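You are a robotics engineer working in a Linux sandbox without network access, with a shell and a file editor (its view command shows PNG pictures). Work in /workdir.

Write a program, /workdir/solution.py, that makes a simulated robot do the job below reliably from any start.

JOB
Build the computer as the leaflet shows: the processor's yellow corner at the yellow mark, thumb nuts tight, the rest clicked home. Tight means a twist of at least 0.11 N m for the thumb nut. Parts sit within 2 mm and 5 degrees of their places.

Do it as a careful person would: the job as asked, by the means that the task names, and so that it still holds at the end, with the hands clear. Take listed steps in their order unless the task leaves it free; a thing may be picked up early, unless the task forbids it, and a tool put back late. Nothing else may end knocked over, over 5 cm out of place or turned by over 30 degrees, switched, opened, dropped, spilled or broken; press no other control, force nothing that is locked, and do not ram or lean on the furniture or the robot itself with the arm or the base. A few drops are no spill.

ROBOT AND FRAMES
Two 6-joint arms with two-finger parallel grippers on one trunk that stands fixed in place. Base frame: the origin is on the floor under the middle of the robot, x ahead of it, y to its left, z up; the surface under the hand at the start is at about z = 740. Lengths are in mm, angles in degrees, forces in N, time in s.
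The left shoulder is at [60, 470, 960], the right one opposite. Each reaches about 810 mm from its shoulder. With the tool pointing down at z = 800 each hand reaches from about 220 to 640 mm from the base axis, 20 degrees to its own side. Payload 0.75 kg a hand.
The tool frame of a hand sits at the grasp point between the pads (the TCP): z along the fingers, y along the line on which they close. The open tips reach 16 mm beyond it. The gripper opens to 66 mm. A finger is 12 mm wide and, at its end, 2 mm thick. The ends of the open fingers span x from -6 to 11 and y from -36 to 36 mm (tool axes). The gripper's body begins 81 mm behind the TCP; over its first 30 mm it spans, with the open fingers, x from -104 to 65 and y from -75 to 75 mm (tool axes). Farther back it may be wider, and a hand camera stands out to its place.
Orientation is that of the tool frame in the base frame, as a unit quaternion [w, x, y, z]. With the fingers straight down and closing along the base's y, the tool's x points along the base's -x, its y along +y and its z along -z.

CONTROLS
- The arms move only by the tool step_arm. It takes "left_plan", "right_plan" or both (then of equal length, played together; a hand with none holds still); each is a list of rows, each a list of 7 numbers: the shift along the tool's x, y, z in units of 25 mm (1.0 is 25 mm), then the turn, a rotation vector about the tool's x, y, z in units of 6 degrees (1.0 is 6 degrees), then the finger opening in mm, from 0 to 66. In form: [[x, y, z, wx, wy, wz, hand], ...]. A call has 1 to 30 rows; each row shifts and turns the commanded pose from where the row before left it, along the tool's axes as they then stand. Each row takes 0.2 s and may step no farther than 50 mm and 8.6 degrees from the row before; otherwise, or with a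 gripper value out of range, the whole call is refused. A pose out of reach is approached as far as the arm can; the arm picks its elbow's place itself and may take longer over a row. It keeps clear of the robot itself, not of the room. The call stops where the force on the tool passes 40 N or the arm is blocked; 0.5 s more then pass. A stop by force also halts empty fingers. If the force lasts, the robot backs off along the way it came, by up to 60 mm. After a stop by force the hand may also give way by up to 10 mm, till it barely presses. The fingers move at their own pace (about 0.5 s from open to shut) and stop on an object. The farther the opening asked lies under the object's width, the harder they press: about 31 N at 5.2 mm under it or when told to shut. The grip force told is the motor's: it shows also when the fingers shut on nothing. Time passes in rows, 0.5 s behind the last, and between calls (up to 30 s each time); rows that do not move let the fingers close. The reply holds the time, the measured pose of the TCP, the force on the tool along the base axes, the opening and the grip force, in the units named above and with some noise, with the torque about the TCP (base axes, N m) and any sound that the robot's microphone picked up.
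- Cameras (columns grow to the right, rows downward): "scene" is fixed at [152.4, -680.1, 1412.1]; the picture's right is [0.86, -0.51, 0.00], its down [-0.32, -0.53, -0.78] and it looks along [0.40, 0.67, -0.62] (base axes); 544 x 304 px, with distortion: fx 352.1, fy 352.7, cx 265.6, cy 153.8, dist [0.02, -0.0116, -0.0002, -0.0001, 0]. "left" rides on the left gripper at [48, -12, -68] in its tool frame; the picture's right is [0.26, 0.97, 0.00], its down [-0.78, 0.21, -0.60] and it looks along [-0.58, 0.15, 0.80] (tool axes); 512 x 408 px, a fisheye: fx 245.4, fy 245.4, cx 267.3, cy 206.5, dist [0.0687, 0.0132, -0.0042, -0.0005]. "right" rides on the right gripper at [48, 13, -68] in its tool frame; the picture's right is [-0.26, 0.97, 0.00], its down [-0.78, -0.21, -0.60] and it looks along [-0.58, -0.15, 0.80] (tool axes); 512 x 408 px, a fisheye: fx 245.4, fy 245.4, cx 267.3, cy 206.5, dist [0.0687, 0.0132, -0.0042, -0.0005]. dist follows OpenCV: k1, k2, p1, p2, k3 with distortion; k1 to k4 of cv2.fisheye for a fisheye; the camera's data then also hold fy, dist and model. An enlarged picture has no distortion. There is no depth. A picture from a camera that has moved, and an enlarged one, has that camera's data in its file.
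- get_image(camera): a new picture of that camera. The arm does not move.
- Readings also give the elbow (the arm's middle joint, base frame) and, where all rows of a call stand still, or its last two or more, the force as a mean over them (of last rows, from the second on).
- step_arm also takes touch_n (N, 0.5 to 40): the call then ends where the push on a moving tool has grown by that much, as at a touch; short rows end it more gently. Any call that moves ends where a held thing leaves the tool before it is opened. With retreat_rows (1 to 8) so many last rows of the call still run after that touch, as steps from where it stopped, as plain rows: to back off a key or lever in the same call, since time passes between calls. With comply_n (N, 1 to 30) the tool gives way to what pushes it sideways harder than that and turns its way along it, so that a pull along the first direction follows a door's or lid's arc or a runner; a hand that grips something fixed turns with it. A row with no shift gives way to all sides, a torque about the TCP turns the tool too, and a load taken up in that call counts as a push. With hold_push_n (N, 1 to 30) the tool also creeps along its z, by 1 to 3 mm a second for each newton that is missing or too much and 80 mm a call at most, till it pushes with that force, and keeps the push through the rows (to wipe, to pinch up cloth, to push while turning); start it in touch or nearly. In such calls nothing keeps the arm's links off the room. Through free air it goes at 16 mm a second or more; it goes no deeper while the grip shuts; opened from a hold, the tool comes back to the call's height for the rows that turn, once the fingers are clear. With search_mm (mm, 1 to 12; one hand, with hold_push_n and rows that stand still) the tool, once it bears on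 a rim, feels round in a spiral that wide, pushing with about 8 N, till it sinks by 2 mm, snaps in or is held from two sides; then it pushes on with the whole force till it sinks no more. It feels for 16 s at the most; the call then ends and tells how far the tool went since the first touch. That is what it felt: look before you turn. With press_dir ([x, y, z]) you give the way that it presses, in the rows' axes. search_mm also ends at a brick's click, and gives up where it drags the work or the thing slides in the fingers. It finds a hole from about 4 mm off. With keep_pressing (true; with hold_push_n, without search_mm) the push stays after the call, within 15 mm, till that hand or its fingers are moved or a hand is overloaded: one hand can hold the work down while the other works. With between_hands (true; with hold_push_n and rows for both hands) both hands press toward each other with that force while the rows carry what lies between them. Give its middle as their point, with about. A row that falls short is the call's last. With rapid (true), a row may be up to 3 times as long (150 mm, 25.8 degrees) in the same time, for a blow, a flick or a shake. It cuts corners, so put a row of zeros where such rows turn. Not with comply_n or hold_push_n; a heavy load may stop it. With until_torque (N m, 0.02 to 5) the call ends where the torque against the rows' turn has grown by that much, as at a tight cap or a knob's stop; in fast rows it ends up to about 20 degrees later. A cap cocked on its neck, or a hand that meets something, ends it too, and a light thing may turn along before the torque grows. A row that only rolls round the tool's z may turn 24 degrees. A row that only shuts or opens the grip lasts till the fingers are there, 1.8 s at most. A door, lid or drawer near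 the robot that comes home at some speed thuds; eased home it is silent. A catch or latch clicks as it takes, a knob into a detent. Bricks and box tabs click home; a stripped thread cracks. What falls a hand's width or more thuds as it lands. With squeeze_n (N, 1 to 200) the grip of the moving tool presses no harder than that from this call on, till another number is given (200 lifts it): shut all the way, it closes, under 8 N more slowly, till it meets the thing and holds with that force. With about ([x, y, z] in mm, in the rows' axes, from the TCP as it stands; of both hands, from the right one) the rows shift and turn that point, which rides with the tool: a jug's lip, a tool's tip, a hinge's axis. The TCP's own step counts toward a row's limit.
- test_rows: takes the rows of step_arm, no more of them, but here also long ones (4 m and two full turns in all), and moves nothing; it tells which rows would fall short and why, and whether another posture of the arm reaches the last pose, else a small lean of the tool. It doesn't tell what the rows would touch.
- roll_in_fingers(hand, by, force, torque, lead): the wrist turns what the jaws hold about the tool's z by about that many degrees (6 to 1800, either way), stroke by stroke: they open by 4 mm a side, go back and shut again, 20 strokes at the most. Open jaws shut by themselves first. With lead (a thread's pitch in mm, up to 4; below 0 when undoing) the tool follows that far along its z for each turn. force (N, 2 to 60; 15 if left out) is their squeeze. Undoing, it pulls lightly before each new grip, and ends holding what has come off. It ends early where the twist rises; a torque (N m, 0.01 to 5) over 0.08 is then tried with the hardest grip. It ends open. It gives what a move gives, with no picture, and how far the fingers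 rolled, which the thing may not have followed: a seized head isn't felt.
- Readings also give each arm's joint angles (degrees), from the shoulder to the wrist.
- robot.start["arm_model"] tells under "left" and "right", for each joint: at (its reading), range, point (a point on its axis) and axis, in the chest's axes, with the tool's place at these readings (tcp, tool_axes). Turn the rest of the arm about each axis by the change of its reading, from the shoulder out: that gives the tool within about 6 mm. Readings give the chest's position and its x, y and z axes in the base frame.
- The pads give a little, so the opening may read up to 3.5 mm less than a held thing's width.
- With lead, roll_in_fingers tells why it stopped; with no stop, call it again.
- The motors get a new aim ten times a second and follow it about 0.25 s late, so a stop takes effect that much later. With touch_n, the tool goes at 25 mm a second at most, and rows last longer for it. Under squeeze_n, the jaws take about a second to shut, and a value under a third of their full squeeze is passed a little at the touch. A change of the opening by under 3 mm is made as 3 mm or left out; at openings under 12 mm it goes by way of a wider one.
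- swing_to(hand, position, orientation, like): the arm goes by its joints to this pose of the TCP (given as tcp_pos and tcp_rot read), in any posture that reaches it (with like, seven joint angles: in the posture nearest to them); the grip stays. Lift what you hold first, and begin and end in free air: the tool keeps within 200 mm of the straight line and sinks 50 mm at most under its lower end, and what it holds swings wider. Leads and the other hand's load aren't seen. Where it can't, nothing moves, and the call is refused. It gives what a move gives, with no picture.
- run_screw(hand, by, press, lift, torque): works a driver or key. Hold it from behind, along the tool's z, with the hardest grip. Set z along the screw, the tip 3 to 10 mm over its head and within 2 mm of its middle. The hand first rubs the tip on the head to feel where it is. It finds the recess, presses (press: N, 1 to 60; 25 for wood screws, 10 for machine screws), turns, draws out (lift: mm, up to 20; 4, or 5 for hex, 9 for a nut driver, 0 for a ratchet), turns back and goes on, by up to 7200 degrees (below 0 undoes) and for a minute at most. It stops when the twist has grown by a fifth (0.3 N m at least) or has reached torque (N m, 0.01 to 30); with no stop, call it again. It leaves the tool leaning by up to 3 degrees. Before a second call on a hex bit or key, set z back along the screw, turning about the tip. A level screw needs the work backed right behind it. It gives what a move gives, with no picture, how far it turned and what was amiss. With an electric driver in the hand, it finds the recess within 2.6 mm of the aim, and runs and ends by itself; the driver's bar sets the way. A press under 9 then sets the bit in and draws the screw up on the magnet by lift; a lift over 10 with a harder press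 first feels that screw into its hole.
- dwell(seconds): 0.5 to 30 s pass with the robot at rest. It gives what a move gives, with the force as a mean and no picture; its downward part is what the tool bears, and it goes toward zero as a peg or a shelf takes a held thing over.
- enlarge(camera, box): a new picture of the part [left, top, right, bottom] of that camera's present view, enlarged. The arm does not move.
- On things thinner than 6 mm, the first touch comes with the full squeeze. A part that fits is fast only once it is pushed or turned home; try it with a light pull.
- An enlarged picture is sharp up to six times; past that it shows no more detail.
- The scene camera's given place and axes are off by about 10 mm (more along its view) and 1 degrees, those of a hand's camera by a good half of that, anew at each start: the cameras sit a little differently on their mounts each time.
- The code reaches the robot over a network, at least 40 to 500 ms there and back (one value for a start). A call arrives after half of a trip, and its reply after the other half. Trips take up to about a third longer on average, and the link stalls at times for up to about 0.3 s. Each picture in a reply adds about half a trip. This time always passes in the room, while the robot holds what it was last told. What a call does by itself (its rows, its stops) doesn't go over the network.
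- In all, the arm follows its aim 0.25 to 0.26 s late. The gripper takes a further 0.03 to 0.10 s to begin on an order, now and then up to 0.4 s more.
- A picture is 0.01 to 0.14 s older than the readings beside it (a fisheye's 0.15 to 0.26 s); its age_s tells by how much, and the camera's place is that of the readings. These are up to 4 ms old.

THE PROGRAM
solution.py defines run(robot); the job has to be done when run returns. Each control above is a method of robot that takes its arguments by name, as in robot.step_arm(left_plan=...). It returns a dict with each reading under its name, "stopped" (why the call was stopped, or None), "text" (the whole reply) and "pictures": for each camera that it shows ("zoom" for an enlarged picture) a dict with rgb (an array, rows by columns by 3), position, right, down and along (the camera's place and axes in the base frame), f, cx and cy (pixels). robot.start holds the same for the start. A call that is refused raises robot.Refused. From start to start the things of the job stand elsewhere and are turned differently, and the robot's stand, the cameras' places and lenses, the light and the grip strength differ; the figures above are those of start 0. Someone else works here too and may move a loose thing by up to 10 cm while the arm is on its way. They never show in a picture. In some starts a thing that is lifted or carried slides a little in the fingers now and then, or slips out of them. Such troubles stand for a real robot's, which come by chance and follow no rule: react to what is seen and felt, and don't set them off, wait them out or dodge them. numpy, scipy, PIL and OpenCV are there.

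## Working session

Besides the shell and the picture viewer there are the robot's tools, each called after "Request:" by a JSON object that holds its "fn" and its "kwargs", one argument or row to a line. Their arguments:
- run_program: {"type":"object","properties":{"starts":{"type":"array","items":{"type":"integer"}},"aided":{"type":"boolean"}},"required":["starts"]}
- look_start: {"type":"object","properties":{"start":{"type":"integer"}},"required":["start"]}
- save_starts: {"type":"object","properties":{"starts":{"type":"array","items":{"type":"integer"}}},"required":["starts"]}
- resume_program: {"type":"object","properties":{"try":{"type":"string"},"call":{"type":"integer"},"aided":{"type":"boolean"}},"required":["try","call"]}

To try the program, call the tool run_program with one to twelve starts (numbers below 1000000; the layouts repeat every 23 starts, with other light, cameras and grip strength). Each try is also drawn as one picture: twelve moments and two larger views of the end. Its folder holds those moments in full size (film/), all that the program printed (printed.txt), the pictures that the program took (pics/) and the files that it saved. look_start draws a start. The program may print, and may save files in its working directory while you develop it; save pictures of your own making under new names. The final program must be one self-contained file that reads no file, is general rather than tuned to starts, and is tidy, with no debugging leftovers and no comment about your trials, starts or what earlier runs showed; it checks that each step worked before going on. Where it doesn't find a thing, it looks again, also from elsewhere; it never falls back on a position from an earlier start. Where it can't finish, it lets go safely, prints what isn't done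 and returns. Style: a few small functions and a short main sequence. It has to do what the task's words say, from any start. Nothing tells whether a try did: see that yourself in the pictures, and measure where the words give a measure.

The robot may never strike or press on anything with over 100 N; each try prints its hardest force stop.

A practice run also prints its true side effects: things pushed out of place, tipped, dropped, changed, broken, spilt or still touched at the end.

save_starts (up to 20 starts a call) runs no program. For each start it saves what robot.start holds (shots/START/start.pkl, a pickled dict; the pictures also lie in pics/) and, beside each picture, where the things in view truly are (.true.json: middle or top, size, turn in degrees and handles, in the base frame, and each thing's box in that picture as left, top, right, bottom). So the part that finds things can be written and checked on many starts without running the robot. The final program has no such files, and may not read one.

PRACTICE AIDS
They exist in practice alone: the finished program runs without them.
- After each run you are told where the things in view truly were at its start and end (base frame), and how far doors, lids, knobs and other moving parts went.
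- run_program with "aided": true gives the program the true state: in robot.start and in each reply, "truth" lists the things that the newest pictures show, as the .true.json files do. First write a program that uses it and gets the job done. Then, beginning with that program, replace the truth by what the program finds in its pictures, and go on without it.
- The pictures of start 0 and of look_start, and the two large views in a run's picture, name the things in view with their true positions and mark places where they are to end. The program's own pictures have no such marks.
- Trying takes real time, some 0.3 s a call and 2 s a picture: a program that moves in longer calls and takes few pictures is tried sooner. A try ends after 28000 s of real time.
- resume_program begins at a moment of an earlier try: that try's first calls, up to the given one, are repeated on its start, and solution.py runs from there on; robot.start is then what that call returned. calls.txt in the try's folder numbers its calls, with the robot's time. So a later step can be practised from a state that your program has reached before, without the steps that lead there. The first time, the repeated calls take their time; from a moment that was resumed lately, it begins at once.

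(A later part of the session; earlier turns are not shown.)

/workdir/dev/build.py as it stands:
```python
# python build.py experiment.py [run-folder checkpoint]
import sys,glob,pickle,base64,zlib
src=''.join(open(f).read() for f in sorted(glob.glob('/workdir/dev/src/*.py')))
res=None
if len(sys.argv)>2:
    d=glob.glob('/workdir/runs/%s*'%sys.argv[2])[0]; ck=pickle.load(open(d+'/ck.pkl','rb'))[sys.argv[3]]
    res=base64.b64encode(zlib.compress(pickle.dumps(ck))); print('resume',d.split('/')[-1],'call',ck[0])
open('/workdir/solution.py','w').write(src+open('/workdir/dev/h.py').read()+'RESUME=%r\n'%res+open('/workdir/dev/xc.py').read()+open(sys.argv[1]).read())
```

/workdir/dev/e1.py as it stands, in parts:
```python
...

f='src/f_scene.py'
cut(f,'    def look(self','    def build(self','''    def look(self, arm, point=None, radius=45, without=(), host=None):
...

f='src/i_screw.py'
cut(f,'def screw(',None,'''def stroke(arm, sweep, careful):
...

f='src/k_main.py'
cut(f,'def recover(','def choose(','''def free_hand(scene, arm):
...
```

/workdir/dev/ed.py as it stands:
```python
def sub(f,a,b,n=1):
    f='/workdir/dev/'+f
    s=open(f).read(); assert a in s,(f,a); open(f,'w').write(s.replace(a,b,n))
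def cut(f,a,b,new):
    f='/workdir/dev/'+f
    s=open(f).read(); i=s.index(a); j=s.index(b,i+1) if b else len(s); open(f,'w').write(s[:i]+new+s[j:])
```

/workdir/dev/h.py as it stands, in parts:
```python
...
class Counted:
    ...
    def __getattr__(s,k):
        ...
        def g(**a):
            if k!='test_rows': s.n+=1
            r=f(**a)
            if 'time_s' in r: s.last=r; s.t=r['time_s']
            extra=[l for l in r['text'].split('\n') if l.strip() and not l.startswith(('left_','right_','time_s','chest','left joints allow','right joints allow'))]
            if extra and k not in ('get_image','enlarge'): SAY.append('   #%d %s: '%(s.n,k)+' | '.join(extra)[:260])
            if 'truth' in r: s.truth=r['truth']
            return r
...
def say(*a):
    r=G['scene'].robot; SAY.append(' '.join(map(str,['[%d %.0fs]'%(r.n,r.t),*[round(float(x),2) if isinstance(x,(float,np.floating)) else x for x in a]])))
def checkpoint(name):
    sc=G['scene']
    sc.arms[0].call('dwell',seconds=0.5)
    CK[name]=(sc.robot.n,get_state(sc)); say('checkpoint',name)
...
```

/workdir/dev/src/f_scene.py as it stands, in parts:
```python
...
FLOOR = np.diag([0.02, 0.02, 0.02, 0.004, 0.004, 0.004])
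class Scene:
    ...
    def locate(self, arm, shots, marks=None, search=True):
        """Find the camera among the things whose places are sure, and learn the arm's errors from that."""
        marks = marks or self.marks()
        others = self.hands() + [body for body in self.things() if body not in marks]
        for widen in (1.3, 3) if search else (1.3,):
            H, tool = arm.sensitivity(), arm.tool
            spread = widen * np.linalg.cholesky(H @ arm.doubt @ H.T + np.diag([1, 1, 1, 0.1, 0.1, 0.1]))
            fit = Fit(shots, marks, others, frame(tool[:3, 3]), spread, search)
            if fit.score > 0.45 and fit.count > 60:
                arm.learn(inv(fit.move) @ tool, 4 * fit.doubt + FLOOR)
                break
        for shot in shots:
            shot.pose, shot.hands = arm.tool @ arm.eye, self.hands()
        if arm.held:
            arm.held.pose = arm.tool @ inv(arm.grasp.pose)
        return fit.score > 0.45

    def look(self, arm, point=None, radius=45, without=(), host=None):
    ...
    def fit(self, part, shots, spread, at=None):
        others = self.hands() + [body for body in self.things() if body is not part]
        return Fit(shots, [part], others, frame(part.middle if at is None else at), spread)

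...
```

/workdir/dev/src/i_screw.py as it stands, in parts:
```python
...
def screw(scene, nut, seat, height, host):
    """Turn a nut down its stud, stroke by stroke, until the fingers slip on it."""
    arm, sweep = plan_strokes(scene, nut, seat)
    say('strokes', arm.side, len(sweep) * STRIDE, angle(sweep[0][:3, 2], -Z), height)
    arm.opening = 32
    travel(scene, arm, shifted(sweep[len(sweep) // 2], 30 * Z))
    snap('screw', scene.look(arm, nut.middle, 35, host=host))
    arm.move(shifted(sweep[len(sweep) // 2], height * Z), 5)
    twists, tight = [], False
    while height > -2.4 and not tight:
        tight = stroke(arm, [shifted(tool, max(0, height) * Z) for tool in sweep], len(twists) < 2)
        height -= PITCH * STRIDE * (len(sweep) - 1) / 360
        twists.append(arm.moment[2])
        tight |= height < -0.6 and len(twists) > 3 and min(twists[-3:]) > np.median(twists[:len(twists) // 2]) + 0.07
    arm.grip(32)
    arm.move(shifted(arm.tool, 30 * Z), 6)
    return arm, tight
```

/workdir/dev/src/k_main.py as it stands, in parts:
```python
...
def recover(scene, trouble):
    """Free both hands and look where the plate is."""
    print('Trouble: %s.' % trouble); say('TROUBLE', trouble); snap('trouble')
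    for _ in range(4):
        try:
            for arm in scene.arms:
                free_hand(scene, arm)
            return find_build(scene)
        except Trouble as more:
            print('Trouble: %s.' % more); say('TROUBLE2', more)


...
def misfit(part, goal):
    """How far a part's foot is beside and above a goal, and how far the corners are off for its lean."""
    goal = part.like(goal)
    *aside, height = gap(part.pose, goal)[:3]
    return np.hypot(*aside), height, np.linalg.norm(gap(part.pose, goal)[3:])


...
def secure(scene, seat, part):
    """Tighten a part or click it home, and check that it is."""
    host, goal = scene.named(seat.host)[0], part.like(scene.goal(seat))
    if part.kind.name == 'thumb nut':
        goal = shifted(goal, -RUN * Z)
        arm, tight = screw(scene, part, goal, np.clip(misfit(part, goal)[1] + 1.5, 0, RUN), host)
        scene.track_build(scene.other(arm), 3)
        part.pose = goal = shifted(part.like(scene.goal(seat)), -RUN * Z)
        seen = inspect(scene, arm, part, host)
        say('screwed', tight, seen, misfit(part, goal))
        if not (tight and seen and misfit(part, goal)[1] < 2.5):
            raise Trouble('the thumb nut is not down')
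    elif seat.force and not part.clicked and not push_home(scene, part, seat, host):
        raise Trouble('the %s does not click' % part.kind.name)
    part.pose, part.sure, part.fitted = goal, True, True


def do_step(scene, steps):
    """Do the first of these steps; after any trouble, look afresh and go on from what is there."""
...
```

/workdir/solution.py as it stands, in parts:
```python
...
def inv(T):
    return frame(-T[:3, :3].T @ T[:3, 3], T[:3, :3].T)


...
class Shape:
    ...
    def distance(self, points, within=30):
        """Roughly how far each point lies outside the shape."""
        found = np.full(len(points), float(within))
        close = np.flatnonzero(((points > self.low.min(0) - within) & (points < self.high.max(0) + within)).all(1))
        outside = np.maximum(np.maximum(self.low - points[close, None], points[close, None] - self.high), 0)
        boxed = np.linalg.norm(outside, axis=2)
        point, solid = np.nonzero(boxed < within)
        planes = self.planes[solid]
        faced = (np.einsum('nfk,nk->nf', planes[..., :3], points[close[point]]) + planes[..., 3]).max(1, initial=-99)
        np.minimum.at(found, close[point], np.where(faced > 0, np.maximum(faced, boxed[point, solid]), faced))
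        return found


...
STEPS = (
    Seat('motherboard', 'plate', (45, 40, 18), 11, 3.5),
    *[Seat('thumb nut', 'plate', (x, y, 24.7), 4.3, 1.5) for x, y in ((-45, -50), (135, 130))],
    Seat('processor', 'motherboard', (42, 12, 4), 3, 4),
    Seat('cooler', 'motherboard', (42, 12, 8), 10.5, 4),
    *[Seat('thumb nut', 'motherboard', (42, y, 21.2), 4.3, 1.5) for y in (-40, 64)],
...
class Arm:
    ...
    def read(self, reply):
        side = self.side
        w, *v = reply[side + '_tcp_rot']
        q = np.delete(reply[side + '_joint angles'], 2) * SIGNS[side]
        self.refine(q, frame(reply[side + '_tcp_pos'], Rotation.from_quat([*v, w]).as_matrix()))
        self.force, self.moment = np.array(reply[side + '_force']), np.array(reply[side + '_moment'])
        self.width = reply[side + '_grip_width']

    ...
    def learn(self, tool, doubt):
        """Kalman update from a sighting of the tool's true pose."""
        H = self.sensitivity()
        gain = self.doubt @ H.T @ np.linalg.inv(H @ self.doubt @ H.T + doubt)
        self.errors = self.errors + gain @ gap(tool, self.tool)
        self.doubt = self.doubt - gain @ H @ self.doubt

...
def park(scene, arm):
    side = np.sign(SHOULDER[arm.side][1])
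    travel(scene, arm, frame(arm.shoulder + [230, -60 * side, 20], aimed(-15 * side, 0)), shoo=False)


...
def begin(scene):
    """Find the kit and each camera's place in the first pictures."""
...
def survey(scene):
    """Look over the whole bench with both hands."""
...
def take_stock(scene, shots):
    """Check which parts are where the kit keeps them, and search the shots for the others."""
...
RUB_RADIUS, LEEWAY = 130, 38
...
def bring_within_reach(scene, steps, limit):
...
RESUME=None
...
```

```bash
cd /workdir/dev; cat > e2.py <<'E'
from ed import *
f='src/k_main.py'
sub(f,"arm, tight = screw(","arm, slipped, left = screw(")
sub(f,"say('screwed', tight, seen,","say('screwed', slipped, left, seen,")
sub(f,"if not (tight and seen and misfit(part, goal)[1] < 2.5):","if not (slipped and left < 0.8 or seen and misfit(part, goal)[1] < (2.5 if slipped else 1.5)):")
f='src/i_screw.py'
sub(f,"    return arm, tight\n","    return arm, tight, height\n")
f='src/f_scene.py'
cut(f,"            if fit.score > 0.45 and fit.count > 60:","        for shot in shots:","""            found = fit.score > 0.45 and fit.count > 60
            if found:
                arm.learn(inv(fit.move) @ tool, 4 * fit.doubt + FLOOR)
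                break
""")
sub(f,"        return fit.score > 0.45\n","        return found\n")
sub('h.py',"            if k!='test_rows': s.n+=1\n","            if k!='test_rows': s.n+=1\n            if time.time()-T0>WALL: raise RuntimeError('wall limit')\n")
E
python e2.py; cat > x8.py <<'E'
def experiment(scene):
    if not RESUME: begin(scene); take_stock(scene,survey(scene)); scene.k=0; scene.bad=[]
    for k,seat in list(enumerate(STEPS[:LAST]))[scene.k:]:
        if k in (5,6,8) and 4 in scene.bad or k==4 and 3 in scene.bad: scene.bad.append(k); continue
        if k in (1,9): bring_within_reach(scene,STEPS[1:9] if k==1 else STEPS[9:],100 if k==1 else LEEWAY)
        ok=do_step(scene,STEPS[k:]); say('STEP',k,ok,'wall %.0f cpu %.0f'%(time.time()-T0,time.process_time()))
        scene.k=k+1
        if not ok: scene.bad.append(k)
        checkpoint('s%d'%k)
        if not ok and k==0: break
    for arm in scene.arms: park(scene,arm)
    print('failed steps',scene.bad)
T0=time.time()
LAST=16; WALL=5400
E
sed -i "s/    print('Trouble: %s.' % trouble); say/    say/; s/print('Trouble: %s.' % more); say/say/" src/k_main.py
python build.py x8.py; python -m pyflakes ../solution.py 2>/dev/null | head; python -c "
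import ast;ast.parse(open('/workdir/solution.py').read())"; cat t16.py; (nohup python t16.py > t16.out 2>&1 &)
```

```text
exec(open('lib.py').read())
G=[]
for n in range(40):
    r=Fake(n); sc=Scene(r); t=time.time()
    shots=[Shot(r.start['pictures'][a.side],a.tool@a.eye) for a in sc.arms]
    G.append([untwist(inv(forward(a.side,a.q)@EYES[a.side])@camera_pose(r.start['pictures'][a.side])) for a in sc.arms])
    for a,s in zip(sc.arms,shots): sc.calibrate_eye(a,[s]); s.pose=a.tool@a.eye
    sc.find_kit(shots); off=np.array([*OFF.get(n%23,(0,0)),0])
    out=[n,-sc.arms[0].errors[BASE]-KIT_AT-off]
    for a,s in zip(sc.arms,shots):
        for k in range(2):
            s.pose=a.tool@a.eye; ok=sc.locate(a,[s])
        f=Fit([s],[sc.bench]+sc.parts,sc.hands(),a.tool,[1,1,1,.3,.3,.3],False)
        out+=[ok,round(f.score,2),(-a.errors[BASE]-KIT_AT-off).round(0),a.errors[OFFSET].round(1)]
    print(*out,round(time.time()-t,1))
print(np.mean(G,0),np.std(G,0))
```

Request:
{"fn": "run_program", "kwargs": {
  "starts": [162,163,164,165,166,168,169,171,175,178,181,183]
}}

```text
start 162: the program ran to its end; ended at 2686 s after 1594 calls; force stops 0; side effects: none; picture: runs/042_start162/film.png
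truly, at the start (base frame, mm): green motherboard middle [550.0, 270.0, 775.0], turned -90.0 degrees; processor middle [385.0, 190.0, 760.0], turned -90.0 degrees; copper cooler middle [385.0, 310.0, 766.0], turned -90.0 degrees; thumb nut middle [380.0, 115.0, 769.0], turned -90.0 degrees; thumb nut middle [407.0, 62.0, 756.0], turned -94.0 degrees; thumb nut middle [316.0, -3.0, 753.0], turned -134.0 degrees; thumb nut middle [380.0, -41.0, 769.0], turned -90.0 degrees; cooler fan middle [380.0, -110.0, 755.0], turned -90.0 degrees; purple heat sink middle [365.0, -205.0, 755.0], turned -90.0 degrees; memory stick middle [590.0, -215.0, 768.0], turned -90.0 degrees; memory stick middle [590.0, -260.0, 768.0], turned -90.0 degrees; graphics card middle [480.0, -338.0, 787.0], turned -90.0 degrees; sound card middle [415.0, -341.0, 780.0], turned -90.0 degrees; teal drive middle [610.0, -320.0, 798.0], turned -90.0 degrees; teal drive middle [610.0, -380.0, 798.0], turned -90.0 degrees; green power button middle [360.0, -310.0, 761.0], turned -90.0 degrees
truly, at the end (base frame, mm): green motherboard middle [537.0, -4.0, 781.0], turned -95.0 degrees; processor middle [580.0, 5.0, 772.0], turned -95.0 degrees; copper cooler middle [388.0, 311.0, 766.0], turned -91.0 degrees; thumb nut middle [634.0, 79.0, 789.0], turned -149.0 degrees; thumb nut middle [406.0, 62.0, 756.0], turned -161.0 degrees; thumb nut middle [315.0, -3.0, 752.0], turned -99.0 degrees; thumb nut middle [439.0, -85.0, 789.0], turned 139.0 degrees; cooler fan middle [381.0, -110.0, 755.0], turned -90.0 degrees; purple heat sink middle [524.0, 23.0, 777.0], turned 85.0 degrees; memory stick middle [562.0, -72.0, 788.0], turned -95.0 degrees; memory stick middle [560.0, -94.0, 788.0], turned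 -95.0 degrees; graphics card middle [487.0, 14.0, 808.0], turned -95.0 degrees; sound card middle [453.0, 45.0, 801.0], turned -95.0 degrees; teal drive middle [575.0, -139.0, 808.0], turned -95.0 degrees; teal drive middle [611.0, -380.0, 798.0], turned -90.0 degrees; green power button middle [449.0, -146.0, 773.0], turned -95.0 degrees
failed steps [4, 5, 6, 8, 15]

start 163: the program ran to its end; ended at 2153 s after 1789 calls; force stops 4, the hardest at 58 N; side effects: pc main is still touched; picture: runs/042_start163/film.png
truly, at the start (base frame, mm): green motherboard middle [600.0, 270.0, 775.0], turned -90.0 degrees; processor middle [435.0, 190.0, 760.0], turned -90.0 degrees; copper cooler middle [435.0, 310.0, 766.0], turned -90.0 degrees; thumb nut middle [361.0, 140.0, 752.0], turned 160.0 degrees; thumb nut middle [383.0, 51.0, 756.0], turned 145.0 degrees; thumb nut middle [362.0, -21.0, 752.0], turned 158.0 degrees; thumb nut middle [385.0, -82.0, 756.0], turned 16.0 degrees; cooler fan middle [430.0, -110.0, 755.0], turned -90.0 degrees; purple heat sink middle [385.0, -400.0, 755.0], turned -117.0 degrees; memory stick middle [640.0, -215.0, 768.0], turned -90.0 degrees; memory stick middle [640.0, -260.0, 768.0], turned -90.0 degrees; graphics card middle [530.0, -338.0, 787.0], turned -90.0 degrees; sound card middle [465.0, -341.0, 780.0], turned -90.0 degrees; teal drive middle [660.0, -320.0, 798.0], turned -90.0 degrees; teal drive middle [660.0, -380.0, 798.0], turned -90.0 degrees; green power button middle [410.0, -310.0, 761.0], turned -90.0 degrees
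truly, at the end (base frame, mm): green motherboard middle [330.0, 495.0, 963.0], turned 74.0 degrees; processor middle [436.0, 190.0, 760.0], turned -90.0 degrees; copper cooler middle [421.0, 306.0, 766.0], turned -90.0 degrees; thumb nut middle [360.0, 141.0, 751.0], turned 152.0 degrees; thumb nut middle [383.0, 51.0, 756.0], turned 148.0 degrees; thumb nut middle [362.0, -22.0, 752.0], turned -157.0 degrees; thumb nut middle [386.0, -82.0, 756.0], turned 16.0 degrees; cooler fan middle [431.0, -110.0, 755.0], turned -90.0 degrees; purple heat sink middle [386.0, -400.0, 755.0], turned -117.0 degrees; memory stick middle [641.0, -215.0, 768.0], turned -90.0 degrees; memory stick middle [641.0, -260.0, 768.0], turned -90.0 degrees; graphics card middle [531.0, -338.0, 787.0], turned -90.0 degrees; sound card middle [466.0, -341.0, 780.0], turned -90.0 degrees; teal drive middle [661.0, -320.0, 798.0], turned -90.0 degrees; teal drive middle [661.0, -380.0, 798.0], turned -90.0 degrees; green power button middle [411.0, -310.0, 761.0], turned -90.0 degrees
failed steps [0]

start 164: the program ran to its end; ended at 3035 s after 1934 calls; force stops 0; side effects: none; picture: runs/042_start164/film.png
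truly, at the start (base frame, mm): green motherboard middle [550.0, 270.0, 775.0], turned -90.0 degrees; processor middle [385.0, 190.0, 760.0], turned -90.0 degrees; copper cooler middle [385.0, 310.0, 766.0], turned -90.0 degrees; thumb nut middle [298.0, 126.0, 748.0], turned 175.0 degrees; thumb nut middle [326.0, 43.0, 756.0], turned -133.0 degrees; thumb nut middle [301.0, -6.0, 748.0], turned 174.0 degrees; thumb nut middle [317.0, -83.0, 753.0], turned -160.0 degrees; cooler fan middle [380.0, -110.0, 755.0], turned -90.0 degrees; purple heat sink middle [365.0, -205.0, 755.0], turned -90.0 degrees; memory stick middle [590.0, -215.0, 768.0], turned -90.0 degrees; memory stick middle [590.0, -260.0, 768.0], turned -90.0 degrees; graphics card middle [480.0, -338.0, 787.0], turned -90.0 degrees; sound card middle [415.0, -341.0, 780.0], turned -90.0 degrees; teal drive middle [610.0, -320.0, 798.0], turned -90.0 degrees; teal drive middle [610.0, -380.0, 798.0], turned -90.0 degrees; green power button middle [360.0, -310.0, 761.0], turned -90.0 degrees
truly, at the end (base frame, mm): green motherboard middle [517.0, 7.0, 781.0], turned -90.0 degrees; processor middle [559.0, 19.0, 772.0], turned -90.0 degrees; copper cooler middle [558.0, 20.0, 793.0], turned -90.0 degrees; thumb nut middle [426.0, -82.0, 789.0], turned 122.0 degrees; thumb nut middle [606.0, 98.0, 789.0], turned 88.0 degrees; thumb nut middle [559.0, 71.0, 804.0], turned 62.0 degrees; thumb nut middle [315.0, -82.0, 752.0], turned 145.0 degrees; cooler fan middle [558.0, 20.0, 814.0], turned 0.0 degrees; purple heat sink middle [501.0, 32.0, 777.0], turned -90.0 degrees; memory stick middle [547.0, -59.0, 788.0], turned -90.0 degrees; memory stick middle [547.0, -81.0, 788.0], turned -90.0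 degrees; graphics card middle [465.0, 21.0, 808.0], turned -90.0 degrees; sound card middle [429.0, 48.0, 801.0], turned -90.0 degrees; teal drive middle [566.0, -124.0, 808.0], turned -90.0 degrees; teal drive middle [566.0, -158.0, 808.0], turned -90.0 degrees; green power button middle [441.0, -142.0, 773.0], turned -80.0 degrees
failed steps [5]

start 165: the program ran to its end; ended at 3548 s after 1991 calls; force stops 3, the hardest at 57 N; side effects: none; picture: runs/042_start165/film.png
truly, at the start (base frame, mm): green motherboard middle [550.0, 270.0, 775.0], turned -90.0 degrees; processor middle [385.0, 190.0, 760.0], turned -90.0 degrees; copper cooler middle [352.0, 339.0, 766.0], turned -176.0 degrees; thumb nut middle [380.0, 115.0, 769.0], turned -90.0 degrees; thumb nut middle [386.0, 42.0, 756.0], turned 179.0 degrees; thumb nut middle [380.0, 11.0, 769.0], turned -90.0 degrees; thumb nut middle [380.0, -41.0, 769.0], turned -90.0 degrees; cooler fan middle [380.0, -110.0, 755.0], turned -90.0 degrees; purple heat sink middle [307.0, 76.0, 752.0], turned 81.0 degrees; memory stick middle [590.0, -215.0, 768.0], turned -90.0 degrees; memory stick middle [590.0, -260.0, 768.0], turned -90.0 degrees; graphics card middle [480.0, -337.0, 787.0], turned -90.0 degrees; sound card middle [415.0, -341.0, 780.0], turned -90.0 degrees; teal drive middle [610.0, -320.0, 798.0], turned -90.0 degrees; teal drive middle [610.0, -380.0, 798.0], turned -90.0 degrees; green power button middle [360.0, -310.0, 761.0], turned -90.0 degrees
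truly, at the end (base frame, mm): green motherboard middle [521.0, 42.0, 781.0], turned -89.0 degrees; copper cooler middle [563.0, 55.0, 793.0], turned 92.0 degrees; thumb nut middle [562.0, 107.0, 804.0], turned -160.0 degrees; thumb nut middle [564.0, 3.0, 804.0], turned 68.0 degrees; thumb nut middle [609.0, 135.0, 789.0], turned -144.0 degrees; thumb nut middle [434.0, -50.0, 789.0], turned -147.0 degrees; cooler fan middle [563.0, 55.0, 814.0], turned -88.0 degrees; purple heat sink middle [505.0, 67.0, 777.0], turned -88.0 degrees; memory stick middle [553.0, -23.0, 788.0], turned -89.0 degrees; memory stick middle [553.0, -45.0, 788.0], turned -89.0 degrees; graphics card middle [469.0, 55.0, 808.0], turned -89.0 degrees; sound card middle [447.0, -353.0, 759.0], turned -89.0 degrees; teal drive middle [610.0, -321.0, 798.0], turned -90.0 degrees; teal drive middle [576.0, -122.0, 808.0], turned -88.0 degrees; green power button middle [360.0, -311.0, 761.0], turned -90.0 degrees
failed steps [11, 13, 14]

start 166: the program ran to its end; ended at 4276 s after 1908 calls; force stops 1, the hardest at 40 N; side effects: none; picture: runs/042_start166/film.png
truly, at the start (base frame, mm): green motherboard middle [550.0, 220.0, 775.0], turned -90.0 degrees; processor middle [385.0, 140.0, 760.0], turned -90.0 degrees; copper cooler middle [385.0, 260.0, 766.0], turned -90.0 degrees; thumb nut middle [315.0, 96.0, 753.0], turned 177.0 degrees; thumb nut middle [380.0, 13.0, 769.0], turned -90.0 degrees; thumb nut middle [380.0, -39.0, 769.0], turned -90.0 degrees; thumb nut middle [380.0, -91.0, 769.0], turned -90.0 degrees; cooler fan middle [380.0, -160.0, 755.0], turned -90.0 degrees; purple heat sink middle [335.0, -440.0, 755.0], turned -43.0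 degrees; memory stick middle [590.0, -265.0, 768.0], turned -90.0 degrees; memory stick middle [590.0, -310.0, 768.0], turned -90.0 degrees; graphics card middle [480.0, -387.0, 787.0], turned -90.0 degrees; sound card middle [415.0, -391.0, 780.0], turned -90.0 degrees; teal drive middle [610.0, -370.0, 798.0], turned -90.0 degrees; teal drive middle [610.0, -430.0, 798.0], turned -90.0 degrees; green power button middle [444.0, -287.0, 761.0], turned -3.0 degrees
truly, at the end (base frame, mm): green motherboard middle [533.0, 8.0, 781.0], turned -78.0 degrees; copper cooler middle [571.0, 29.0, 793.0], turned -78.0 degrees; thumb nut middle [560.0, 79.0, 804.0], turned 25.0 degrees; thumb nut middle [600.0, 116.0, 789.0], turned -129.0 degrees; thumb nut middle [582.0, -22.0, 804.0], turned -153.0 degrees; thumb nut middle [463.0, -99.0, 789.0], turned -126.0 degrees; cooler fan middle [381.0, -159.0, 755.0], turned -90.0 degrees; purple heat sink middle [336.0, -439.0, 755.0], turned -43.0 degrees; memory stick middle [576.0, -50.0, 788.0], turned -78.0 degrees; memory stick middle [581.0, -72.0, 788.0], turned -78.0 degrees; graphics card middle [479.0, 10.0, 808.0], turned -78.0 degrees; sound card middle [438.0, 29.0, 801.0], turned -78.0 degrees; teal drive middle [611.0, -369.0, 798.0], turned -90.0 degrees; teal drive middle [616.0, -143.0, 808.0], turned -78.0 degrees; green power button middle [491.0, -154.0, 773.0], turned -31.0 degrees
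failed steps [7, 8, 14]

start 168: the program ran to its end; ended at 3422 s after 2105 calls; force stops 0; side effects: none; picture: runs/042_start168/film.png
truly, at the start (base frame, mm): green motherboard middle [600.0, 220.0, 775.0], turned -90.0 degrees; processor middle [435.0, 140.0, 760.0], turned -90.0 degrees; copper cooler middle [435.0, 260.0, 766.0], turned -90.0 degrees; thumb nut middle [340.0, 75.0, 748.0], turned -114.0 degrees; thumb nut middle [399.0, 12.0, 756.0], turned 172.0 degrees; thumb nut middle [347.0, -19.0, 748.0], turned -172.0 degrees; thumb nut middle [354.0, -112.0, 748.0], turned 145.0 degrees; cooler fan middle [430.0, -160.0, 755.0], turned -90.0 degrees; purple heat sink middle [415.0, -255.0, 755.0], turned -90.0 degrees; memory stick middle [640.0, -265.0, 768.0], turned -90.0 degrees; memory stick middle [640.0, -310.0, 768.0], turned -90.0 degrees; graphics card middle [530.0, -388.0, 787.0], turned -90.0 degrees; sound card middle [465.0, -391.0, 780.0], turned -90.0 degrees; teal drive middle [660.0, -370.0, 798.0], turned -90.0 degrees; teal drive middle [660.0, -430.0, 798.0], turned -90.0 degrees; green power button middle [410.0, -360.0, 761.0], turned -90.0 degrees
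truly, at the end (base frame, mm): green motherboard middle [565.0, -20.0, 781.0], turned -69.0 degrees; copper cooler middle [599.0, 7.0, 793.0], turned -69.0 degrees; thumb nut middle [618.0, -42.0, 805.0], turned -69.0 degrees; thumb nut middle [616.0, 96.0, 791.0], turned -73.0 degrees; thumb nut middle [581.0, 55.0, 805.0], turned 150.0 degrees; thumb nut middle [513.0, -137.0, 789.0], turned 157.0 degrees; cooler fan middle [599.0, 7.0, 814.0], turned -69.0 degrees; purple heat sink middle [541.0, -3.0, 777.0], turned -69.0 degrees; memory stick middle [616.0, -71.0, 788.0], turned -69.0 degrees; memory stick middle [624.0, -92.0, 788.0], turned -69.0 degrees; graphics card middle [511.0, -26.0, 808.0], turned -69.0 degrees; sound card middle [468.0, -14.0, 801.0], turned -69.0 degrees; teal drive middle [658.0, -126.0, 808.0], turned -69.0 degrees; teal drive middle [671.0, -158.0, 808.0], turned -69.0 degrees; green power button middle [410.0, -360.0, 761.0], turned -90.0 degrees
failed steps [13]

start 169: the program ran to its end; ended at 2125 s after 1453 calls; force stops 0; side effects: none; picture: runs/042_start169/film.png
truly, at the start (base frame, mm): green motherboard middle [550.0, 320.0, 775.0], turned -90.0 degrees; processor middle [385.0, 240.0, 760.0], turned -90.0 degrees; copper cooler middle [385.0, 360.0, 766.0], turned -90.0 degrees; thumb nut middle [315.0, 224.0, 753.0], turned -169.0 degrees; thumb nut middle [356.0, 88.0, 756.0], turned -92.0 degrees; thumb nut middle [302.0, 49.0, 748.0], turned 172.0 degrees; thumb nut middle [318.0, -31.0, 753.0], turned -174.0 degrees; cooler fan middle [380.0, -60.0, 755.0], turned -90.0 degrees; purple heat sink middle [313.0, -120.0, 752.0], turned -90.0 degrees; memory stick middle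 [590.0, -165.0, 768.0], turned -90.0 degrees; memory stick middle [590.0, -210.0, 768.0], turned -90.0 degrees; graphics card middle [480.0, -288.0, 787.0], turned -90.0 degrees; sound card middle [415.0, -291.0, 780.0], turned -90.0 degrees; teal drive middle [610.0, -270.0, 798.0], turned -90.0 degrees; teal drive middle [610.0, -330.0, 798.0], turned -90.0 degrees; green power button middle [360.0, -260.0, 761.0], turned -90.0 degrees
truly, at the end (base frame, mm): green motherboard middle [526.0, 48.0, 781.0], turned -90.0 degrees; processor middle [385.0, 240.0, 760.0], turned -90.0 degrees; copper cooler middle [385.0, 360.0, 766.0], turned -90.0 degrees; thumb nut middle [436.0, -41.0, 789.0], turned 112.0 degrees; thumb nut middle [302.0, 49.0, 748.0], turned 172.0 degrees; thumb nut middle [317.0, -30.0, 753.0], turned 130.0 degrees; cooler fan middle [380.0, -60.0, 755.0], turned -90.0 degrees; purple heat sink middle [313.0, -125.0, 751.0], turned -91.0 degrees; memory stick middle [556.0, -18.0, 788.0], turned -90.0 degrees; memory stick middle [556.0, -40.0, 788.0], turned -90.0 degrees; graphics card middle [474.0, 62.0, 808.0], turned -90.0 degrees; sound card middle [439.0, 89.0, 801.0], turned -90.0 degrees; teal drive middle [576.0, -84.0, 808.0], turned -90.0 degrees; teal drive middle [576.0, -118.0, 808.0], turned -90.0 degrees; green power button middle [451.0, -101.0, 773.0], turned -89.0 degrees
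failed steps [2, 3, 4, 5, 6, 7, 8]

start 171: the program ran to its end; ended at 3166 s after 1896 calls; force stops 0; side effects: none; picture: runs/042_start171/film.png
truly, at the start (base frame, mm): green motherboard middle [550.0, 270.0, 775.0], turned -90.0 degrees; processor middle [385.0, 190.0, 760.0], turned -90.0 degrees; copper cooler middle [385.0, 310.0, 766.0], turned -90.0 degrees; thumb nut middle [380.0, 115.0, 769.0], turned -90.0 degrees; thumb nut middle [380.0, 63.0, 769.0], turned -90.0 degrees; thumb nut middle [380.0, 11.0, 769.0], turned -90.0 degrees; thumb nut middle [317.0, -58.0, 753.0], turned -153.0 degrees; cooler fan middle [380.0, -110.0, 755.0], turned -90.0 degrees; purple heat sink middle [349.0, -421.0, 755.0], turned 174.0 degrees; memory stick middle [590.0, -215.0, 768.0], turned -90.0 degrees; memory stick middle [590.0, -260.0, 768.0], turned -90.0 degrees; graphics card middle [480.0, -338.0, 787.0], turned -90.0 degrees; sound card middle [415.0, -341.0, 780.0], turned -90.0 degrees; teal drive middle [610.0, -320.0, 798.0], turned -90.0 degrees; teal drive middle [610.0, -380.0, 798.0], turned -90.0 degrees; green power button middle [428.0, -241.0, 761.0], turned -86.0 degrees
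truly, at the end (base frame, mm): green motherboard middle [536.0, 42.0, 781.0], turned -93.0 degrees; copper cooler middle [578.0, 52.0, 793.0], turned -93.0 degrees; thumb nut middle [576.0, 0.0, 804.0], turned -178.0 degrees; thumb nut middle [630.0, 128.0, 789.0], turned -163.0 degrees; thumb nut middle [441.0, -42.0, 789.0], turned -147.0 degrees; thumb nut middle [581.0, 104.0, 804.0], turned -4.0 degrees; cooler fan middle [578.0, 52.0, 814.0], turned -3.0 degrees; purple heat sink middle [350.0, -421.0, 755.0], turned 174.0 degrees; memory stick middle [562.0, -25.0, 788.0], turned -93.0 degrees; memory stick middle [561.0, -47.0, 788.0], turned -93.0 degrees; graphics card middle [485.0, 58.0, 808.0], turned -93.0 degrees; sound card middle [447.0, -343.0, 761.0], turned -84.0 degrees; teal drive middle [578.0, -92.0, 808.0], turned -93.0 degrees; teal drive middle [611.0, -380.0, 798.0], turned -90.0 degrees; green power button middle [453.0, -103.0, 773.0], turned -80.0 degrees
failed steps [7, 11, 15]

start 175: the program ran to its end; ended at 2724 s after 1928 calls; force stops 0; side effects: none; picture: runs/042_start175/film.png
truly, at the start (base frame, mm): green motherboard middle [550.0, 270.0, 775.0], turned -90.0 degrees; processor middle [385.0, 190.0, 760.0], turned -90.0 degrees; copper cooler middle [360.0, 367.0, 766.0], turned 175.0 degrees; thumb nut middle [309.0, 158.0, 752.0], turned 179.0 degrees; thumb nut middle [380.0, 63.0, 769.0], turned -90.0 degrees; thumb nut middle [306.0, 43.0, 748.0], turned -176.0 degrees; thumb nut middle [380.0, -41.0, 769.0], turned -90.0 degrees; cooler fan middle [380.0, -110.0, 755.0], turned -90.0 degrees; purple heat sink middle [311.0, -243.0, 751.0], turned 89.0 degrees; memory stick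 middle [590.0, -215.0, 768.0], turned -90.0 degrees; memory stick middle [590.0, -260.0, 768.0], turned -90.0 degrees; graphics card middle [480.0, -337.0, 787.0], turned -90.0 degrees; sound card middle [415.0, -341.0, 780.0], turned -90.0 degrees; teal drive middle [610.0, -320.0, 798.0], turned -90.0 degrees; teal drive middle [610.0, -380.0, 798.0], turned -90.0 degrees; green power button middle [360.0, -310.0, 761.0], turned -90.0 degrees
truly, at the end (base frame, mm): green motherboard middle [532.0, 53.0, 781.0], turned -90.0 degrees; processor middle [573.0, 66.0, 772.0], turned -90.0 degrees; copper cooler middle [573.0, 66.0, 793.0], turned -90.0 degrees; thumb nut middle [310.0, 146.0, 752.0], turned -89.0 degrees; thumb nut middle [622.0, 143.0, 789.0], turned 160.0 degrees; thumb nut middle [306.0, 43.0, 748.0], turned -176.0 degrees; thumb nut middle [441.0, -37.0, 789.0], turned -137.0 degrees; cooler fan middle [573.0, 66.0, 814.0], turned 0.0 degrees; purple heat sink middle [515.0, 78.0, 777.0], turned -90.0 degrees; memory stick middle [562.0, -13.0, 788.0], turned -90.0 degrees; memory stick middle [562.0, -35.0, 788.0], turned -90.0 degrees; graphics card middle [480.0, 66.0, 808.0], turned -89.0 degrees; sound card middle [443.0, 93.0, 801.0], turned -90.0 degrees; teal drive middle [581.0, -79.0, 808.0], turned -90.0 degrees; teal drive middle [581.0, -113.0, 808.0], turned -90.0 degrees; green power button middle [361.0, -310.0, 761.0], turned -90.0 degrees
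failed steps [5, 6, 13]

start 178: the program ran to its end; ended at 4111 s after 2110 calls; force stops 0; side effects: none; picture: runs/042_start178/film.png
truly, at the start (base frame, mm): green motherboard middle [550.0, 170.0, 775.0], turned -90.0 degrees; processor middle [385.0, 90.0, 760.0], turned -90.0 degrees; copper cooler middle [385.0, 210.0, 766.0], turned -90.0 degrees; thumb nut middle [308.0, 24.0, 748.0], turned -145.0 degrees; thumb nut middle [293.0, -19.0, 747.0], turned 93.0 degrees; thumb nut middle [380.0, -89.0, 769.0], turned -90.0 degrees; thumb nut middle [302.0, -119.0, 751.0], turned 156.0 degrees; cooler fan middle [357.0, -498.0, 755.0], turned 98.0 degrees; purple heat sink middle [365.0, -305.0, 755.0], turned -90.0 degrees; memory stick middle [590.0, -315.0, 768.0], turned -90.0 degrees; memory stick middle [590.0, -360.0, 768.0], turned -90.0 degrees; graphics card middle [480.0, -437.0, 787.0], turned -90.0 degrees; sound card middle [415.0, -441.0, 780.0], turned -90.0 degrees; teal drive middle [610.0, -420.0, 798.0], turned -90.0 degrees; teal drive middle [610.0, -480.0, 798.0], turned -90.0 degrees; green power button middle [360.0, -410.0, 761.0], turned -90.0 degrees
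truly, at the end (base frame, mm): green motherboard middle [523.0, -100.0, 781.0], turned -89.0 degrees; copper cooler middle [565.0, -87.0, 793.0], turned -89.0 degrees; thumb nut middle [563.0, -35.0, 804.0], turned 43.0 degrees; thumb nut middle [610.0, -9.0, 789.0], turned 19.0 degrees; thumb nut middle [433.0, -192.0, 789.0], turned -146.0 degrees; cooler fan middle [565.0, -87.0, 814.0], turned 90.0 degrees; purple heat sink middle [506.0, -75.0, 777.0], turned -89.0 degrees; memory stick middle [554.0, -165.0, 788.0], turned -89.0 degrees; memory stick middle [554.0, -187.0, 788.0], turned -89.0 degrees; graphics card middle [481.0, -437.0, 787.0], turned -90.0 degrees; sound card middle [434.0, -61.0, 801.0], turned -89.0 degrees; teal drive middle [611.0, -419.0, 798.0], turned -90.0 degrees; teal drive middle [574.0, -231.0, 808.0], turned -89.0 degrees; green power button middle [450.0, -252.0, 773.0], turned -87.0 degrees; computer frame middle [523.0, -140.0, 764.0], turned -89.0 degrees; blue project board middle [501.0, -119.0, 752.0], turned -90.0 degrees
failed steps [12, 15]

start 181: the program ran to its end; ended at 3807 s after 2396 calls; force stops 0; side effects: none; picture: runs/042_start181/film.png
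truly, at the start (base frame, mm): green motherboard middle [550.0, 270.0, 775.0], turned -90.0 degrees; processor middle [385.0, 190.0, 760.0], turned -90.0 degrees; copper cooler middle [365.0, 362.0, 766.0], turned 12.0 degrees; thumb nut middle [380.0, 115.0, 769.0], turned -90.0 degrees; thumb nut middle [403.0, 77.0, 756.0], turned 59.0 degrees; thumb nut middle [311.0, -18.0, 752.0], turned -146.0 degrees; thumb nut middle [297.0, -120.0, 748.0], turned 151.0 degrees; cooler fan middle [380.0, -110.0, 755.0], turned -90.0 degrees; purple heat sink middle [365.0, -205.0, 755.0], turned -90.0 degrees; memory stick middle [590.0, -215.0, 768.0], turned -90.0 degrees; memory stick middle [590.0, -260.0, 768.0], turned -90.0 degrees; graphics card middle [480.0, -337.0, 787.0], turned -90.0 degrees; sound card middle [415.0, -341.0, 780.0], turned -90.0 degrees; teal drive middle [610.0, -320.0, 798.0], turned -90.0 degrees; teal drive middle [610.0, -380.0, 798.0], turned -90.0 degrees; green power button middle [360.0, -310.0, 761.0], turned -90.0 degrees
truly, at the end (base frame, mm): green motherboard middle [529.0, 52.0, 781.0], turned -91.0 degrees; copper cooler middle [570.0, 64.0, 793.0], turned -91.0 degrees; thumb nut middle [621.0, 141.0, 789.0], turned -143.0 degrees; thumb nut middle [397.0, 77.0, 756.0], turned 73.0 degrees; thumb nut middle [572.0, 116.0, 805.0], turned 60.0 degrees; thumb nut middle [298.0, -120.0, 748.0], turned 148.0 degrees; cooler fan middle [570.0, 64.0, 814.0], turned -1.0 degrees; memory stick middle [557.0, -14.0, 788.0], turned -91.0 degrees; memory stick middle [557.0, -36.0, 788.0], turned -91.0 degrees; graphics card middle [477.0, 67.0, 808.0], turned -91.0 degrees; sound card middle [399.0, -338.0, 760.0], turned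 -101.0 degrees; teal drive middle [576.0, -80.0, 808.0], turned -91.0 degrees; teal drive middle [575.0, -114.0, 808.0], turned -91.0 degrees; green power button middle [451.0, -96.0, 773.0], turned -92.0 degrees
failed steps [1, 5, 8, 11]

start 183: the program ran to its end; ended at 4649 s after 2595 calls; force stops 0; side effects: none; picture: runs/042_start183/film.png
truly, at the start (base frame, mm): green motherboard middle [550.0, 370.0, 775.0], turned -90.0 degrees; processor middle [385.0, 290.0, 760.0], turned -90.0 degrees; copper cooler middle [385.0, 410.0, 766.0], turned -90.0 degrees; thumb nut middle [380.0, 215.0, 769.0], turned -90.0 degrees; thumb nut middle [354.0, 157.0, 756.0], turned 167.0 degrees; thumb nut middle [301.0, 37.0, 751.0], turned -179.0 degrees; thumb nut middle [309.0, -38.0, 752.0], turned -124.0 degrees; cooler fan middle [380.0, -10.0, 755.0], turned -90.0 degrees; purple heat sink middle [300.0, -119.0, 747.0], turned -93.0 degrees; memory stick middle [590.0, -115.0, 768.0], turned -90.0 degrees; memory stick middle [590.0, -160.0, 768.0], turned -90.0 degrees; graphics card middle [480.0, -237.0, 787.0], turned -90.0 degrees; sound card middle [415.0, -241.0, 780.0], turned -90.0 degrees; teal drive middle [610.0, -220.0, 798.0], turned -90.0 degrees; teal drive middle [610.0, -280.0, 798.0], turned -90.0 degrees; green power button middle [388.0, -134.0, 761.0], turned -154.0 degrees
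truly, at the end (base frame, mm): green motherboard middle [526.0, 87.0, 781.0], turned -83.0 degrees; copper cooler middle [567.0, 104.0, 793.0], turned -83.0 degrees; thumb nut middle [606.0, 187.0, 789.0], turned -125.0 degrees; thumb nut middle [573.0, 52.0, 804.0], turned 129.0 degrees; thumb nut middle [299.0, 38.0, 748.0], turned 81.0 degrees; thumb nut middle [298.0, 16.0, 748.0], turned 112.0 degrees; cooler fan middle [567.0, 104.0, 814.0], turned -84.0 degrees; purple heat sink middle [507.0, 110.0, 777.0], turned -83.0 degrees; memory stick middle [564.0, 25.0, 788.0], turned -84.0 degrees; memory stick middle [557.0, -182.0, 754.0], turned 84.0 degrees; graphics card middle [473.0, 94.0, 808.0], turned -83.0 degrees; sound card middle [434.0, 117.0, 801.0], turned -83.0 degrees; teal drive middle [592.0, -38.0, 808.0], turned -83.0 degrees; teal drive middle [611.0, -281.0, 798.0], turned -90.0 degrees; green power button middle [470.0, -71.0, 773.0], turned -123.0 degrees
failed steps [1, 6, 10, 15]
```

```bash
cd /workdir/dev; cat > sm.py <<'E'
import sys,glob,re
for d in sorted(glob.glob('/workdir/runs/%s*'%sys.argv[1])):
    out=[];tr=[];t0=0
    for l in open(d+'/say.txt'):
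        m=re.match(r'\[(\d+) (\d+)s\] (\w+) ?(.*)',l)
        if l.startswith(('Traceback','RuntimeError')): out.append(l.strip())
        if not m: continue
        if m[3].startswith('TROUBLE'):
            t=re.sub(r'the |; the commanded.*|thumb |power |heat | stick| card| hand','',m[4])[:60]
            if tr and tr[-1][0]==t: tr[-1][1]+=1
            else: tr.append([t,1,m[1]])
        if m[3]=='STEP':
            k,ok=m[4].split()[:2]
            if tr or ok!='True': out.append('  %s%s (%ds): '%(k,'' if ok=='True' else ' FAIL',int(m[2])-t0)+'; '.join('@%s %s%s'%(n,t,' x%d'%c if c>1 else '') for t,c,n in tr))
            tr=[];t0=int(m[2]); wall=m[4]
    n=int(d.split('start')[1]); print(n,'L%d'%(n%23),wall); print('\n'.join(out))
E
python sm.py 042
```

```text
162 L1 15 False wall 1873 cpu 291
  0 (222s): @128 motherboard does not sit right
  4 FAIL (407s): @534 fingers did not close as they should x6
  14 (156s): @1272 drive is not where it was
  15 FAIL (438s): @1386 drive is not where it was x6
163 L2 0 False wall 1537 cpu 195
  0 FAIL (2134s): @432 motherboard does not go into its place; @515 motherboard slipped out of fingers; @568 motherboard has slid too far in fingers; @571 left arm stopped in row 16 (left): arm was blocked; @1220 motherboard does not go into its place x2; @1674 left arm stopped in row 5 (left): arm was blocked; @1761 motherboard has slid too far in fingers; @1767 left arm stopped in row 3 (left): force on tool passed its l; @1772 left arm stopped in row 22 (left): force on tool passed its  x3
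164 L3 15 True wall 2248 cpu 361
  5 FAIL (403s): @672 fingers did not close as they should x6
  13 (172s): @1625 button is not where it was x2
165 L4 15 True wall 2491 cpu 403
  7 (216s): @884 no can take sink to its place
  9 (202s): @1073 right arm stopped in row 2 (right): arm was blocked x2
  11 FAIL (295s): @1334 sound has slid too far in fingers; @1378 no can take sound to its place x5
  13 FAIL (254s): @1555 button is not where it was x3; @1676 right arm refused: it found no way there; nothing moved x15
  14 FAIL (88s): @1713 right arm refused: it found no way there; nothing moved x10; @1746 right arm stopped in row 4 (right): force on tool passed its; @1748 right arm refused: it found no way there; nothing moved x9; @1779 right arm stopped in row 3 (right): force on tool passed its; @1781 right arm refused: it found no way there; nothing moved x9
  15 (231s): @1813 right arm stopped in row 3 (right): force on tool passed its; @1815 right arm refused: it found no way there; nothing moved x4; @1835 drive is not where it was x2
166 L5 15 True wall 2637 cpu 405
  7 FAIL (260s): @797 no can take sink to its place x4; @879 right arm stopped (right): arm was blocked (hand on robot's  x14
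  8 FAIL (75s): @905 right arm stopped (right): arm was blocked (hand on robot's  x5; @914 right arm refused: it found no way there; nothing moved; @916 right arm stopped (right): arm was blocked (hand on robot's  x24
  9 (225s): @964 right arm refused: it found no way there; nothing moved x15; @1004 right arm stopped in row 2 (right): force on tool passed its
  12 (283s): @1252 graphics is not where it was x3
  13 (257s): @1419 button is not where it was x2
  14 FAIL (353s): @1552 drive is not where it was x6
  15 (318s): @1733 drive is not where it was x3
168 L7 15 True wall 2565 cpu 408
  1 (475s): @269 no can take nut to its place
  4 (151s): @627 cooler slipped out of fingers
  12 (126s): @1567 graphics is not where it was
  13 FAIL (375s): @1681 button is not where it was x6
  14 (149s): @1916 drive is not where it was
169 L8 15 True wall 1569 cpu 315
  2 FAIL (62s): @275 fingers did not close as they should; @276 left arm refused: it found no way there; nothing moved x29
  3 FAIL (47s): @313 left arm refused: it found no way there; nothing moved x30
  7 FAIL (697s): @408 fingers did not close as they should; @497 sink is not to be seen x5
  12 (114s): @1037 graphics is not where it was
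  15 (266s): @1283 drive is not where it was x3
171 L10 15 False wall 2387 cpu 371
  7 FAIL (121s): @837 no can take sink to its place x3; @889 right arm refused: it found no way there; nothing moved x19
  9 (146s): @1016 right arm stopped in row 2 (right): arm was blocked
  11 FAIL (299s): @1238 sound has slid too far in fingers; @1282 no can take sound to its place x5
  12 (146s): @1413 graphics is not where it was x2
  15 FAIL (357s): @1700 drive is not where it was x6
175 L14 15 True wall 2058 cpu 330
  1 (390s): @129 right arm stopped in row 2 (right): arm was blocked
  5 FAIL (208s): @690 fingers did not close as they should x3; @789 left arm refused: it found no way there; nothing moved x19
  6 FAIL (4s): @809 left arm refused: it found no way there; nothing moved x30
  9 (139s): @1077 right arm stopped in row 2 (right): arm was blocked
  13 FAIL (251s): @1618 button is not where it was x3; @1751 right arm refused: it found no way there; nothing moved x15
178 L17 15 False wall 2595 cpu 405
  0 (378s): @64 plate is not where it was
  12 FAIL (300s): @1464 graphics is not where it was x6
  13 (318s): @1642 button is not where it was x4
  15 FAIL (338s): @1933 drive is not where it was x6
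181 L20 15 True wall 2688 cpu 490
  0 (267s): @63 plate is not where it was
  1 FAIL (394s): @230 no can take nut to its place; @282 fingers did not close as they should; @285 right arm refused: it found no way there; nothing moved x4; @332 fingers did not close as they should x2; @389 right arm refused: it found no way there; nothing moved x14
  5 FAIL (402s): @792 fingers did not close as they should; @858 nut has slid too far in fingers; @931 fingers did not close as they should x3; @1024 right arm refused: it found no way there; nothing moved x9
  8 FAIL (576s): @1362 fan slipped out of fingers; @1485 fan does not click x5
  9 (127s): @1726 right arm stopped in row 2 (right): arm was blocked
  11 FAIL (337s): @1900 sound slipped out of fingers; @1971 no can take sound to its place x5
183 L22 15 False wall 3122 cpu 661
  1 FAIL (757s): @393 right arm refused: it found no way there; nothing moved x2; @719 no can take nut to its place x4
  6 FAIL (421s): @1248 no can take nut to its place x4; @1367 nut is not where it was; @1389 no can take nut to its place
  10 FAIL (408s): @1800 memory has slid too far in fingers; @1846 no can take memory to its place x5
  13 (300s): @2105 button is not where it was x3
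  15 FAIL (463s): @2368 drive is not where it was x3; @2500 drive is not to be seen x3
```

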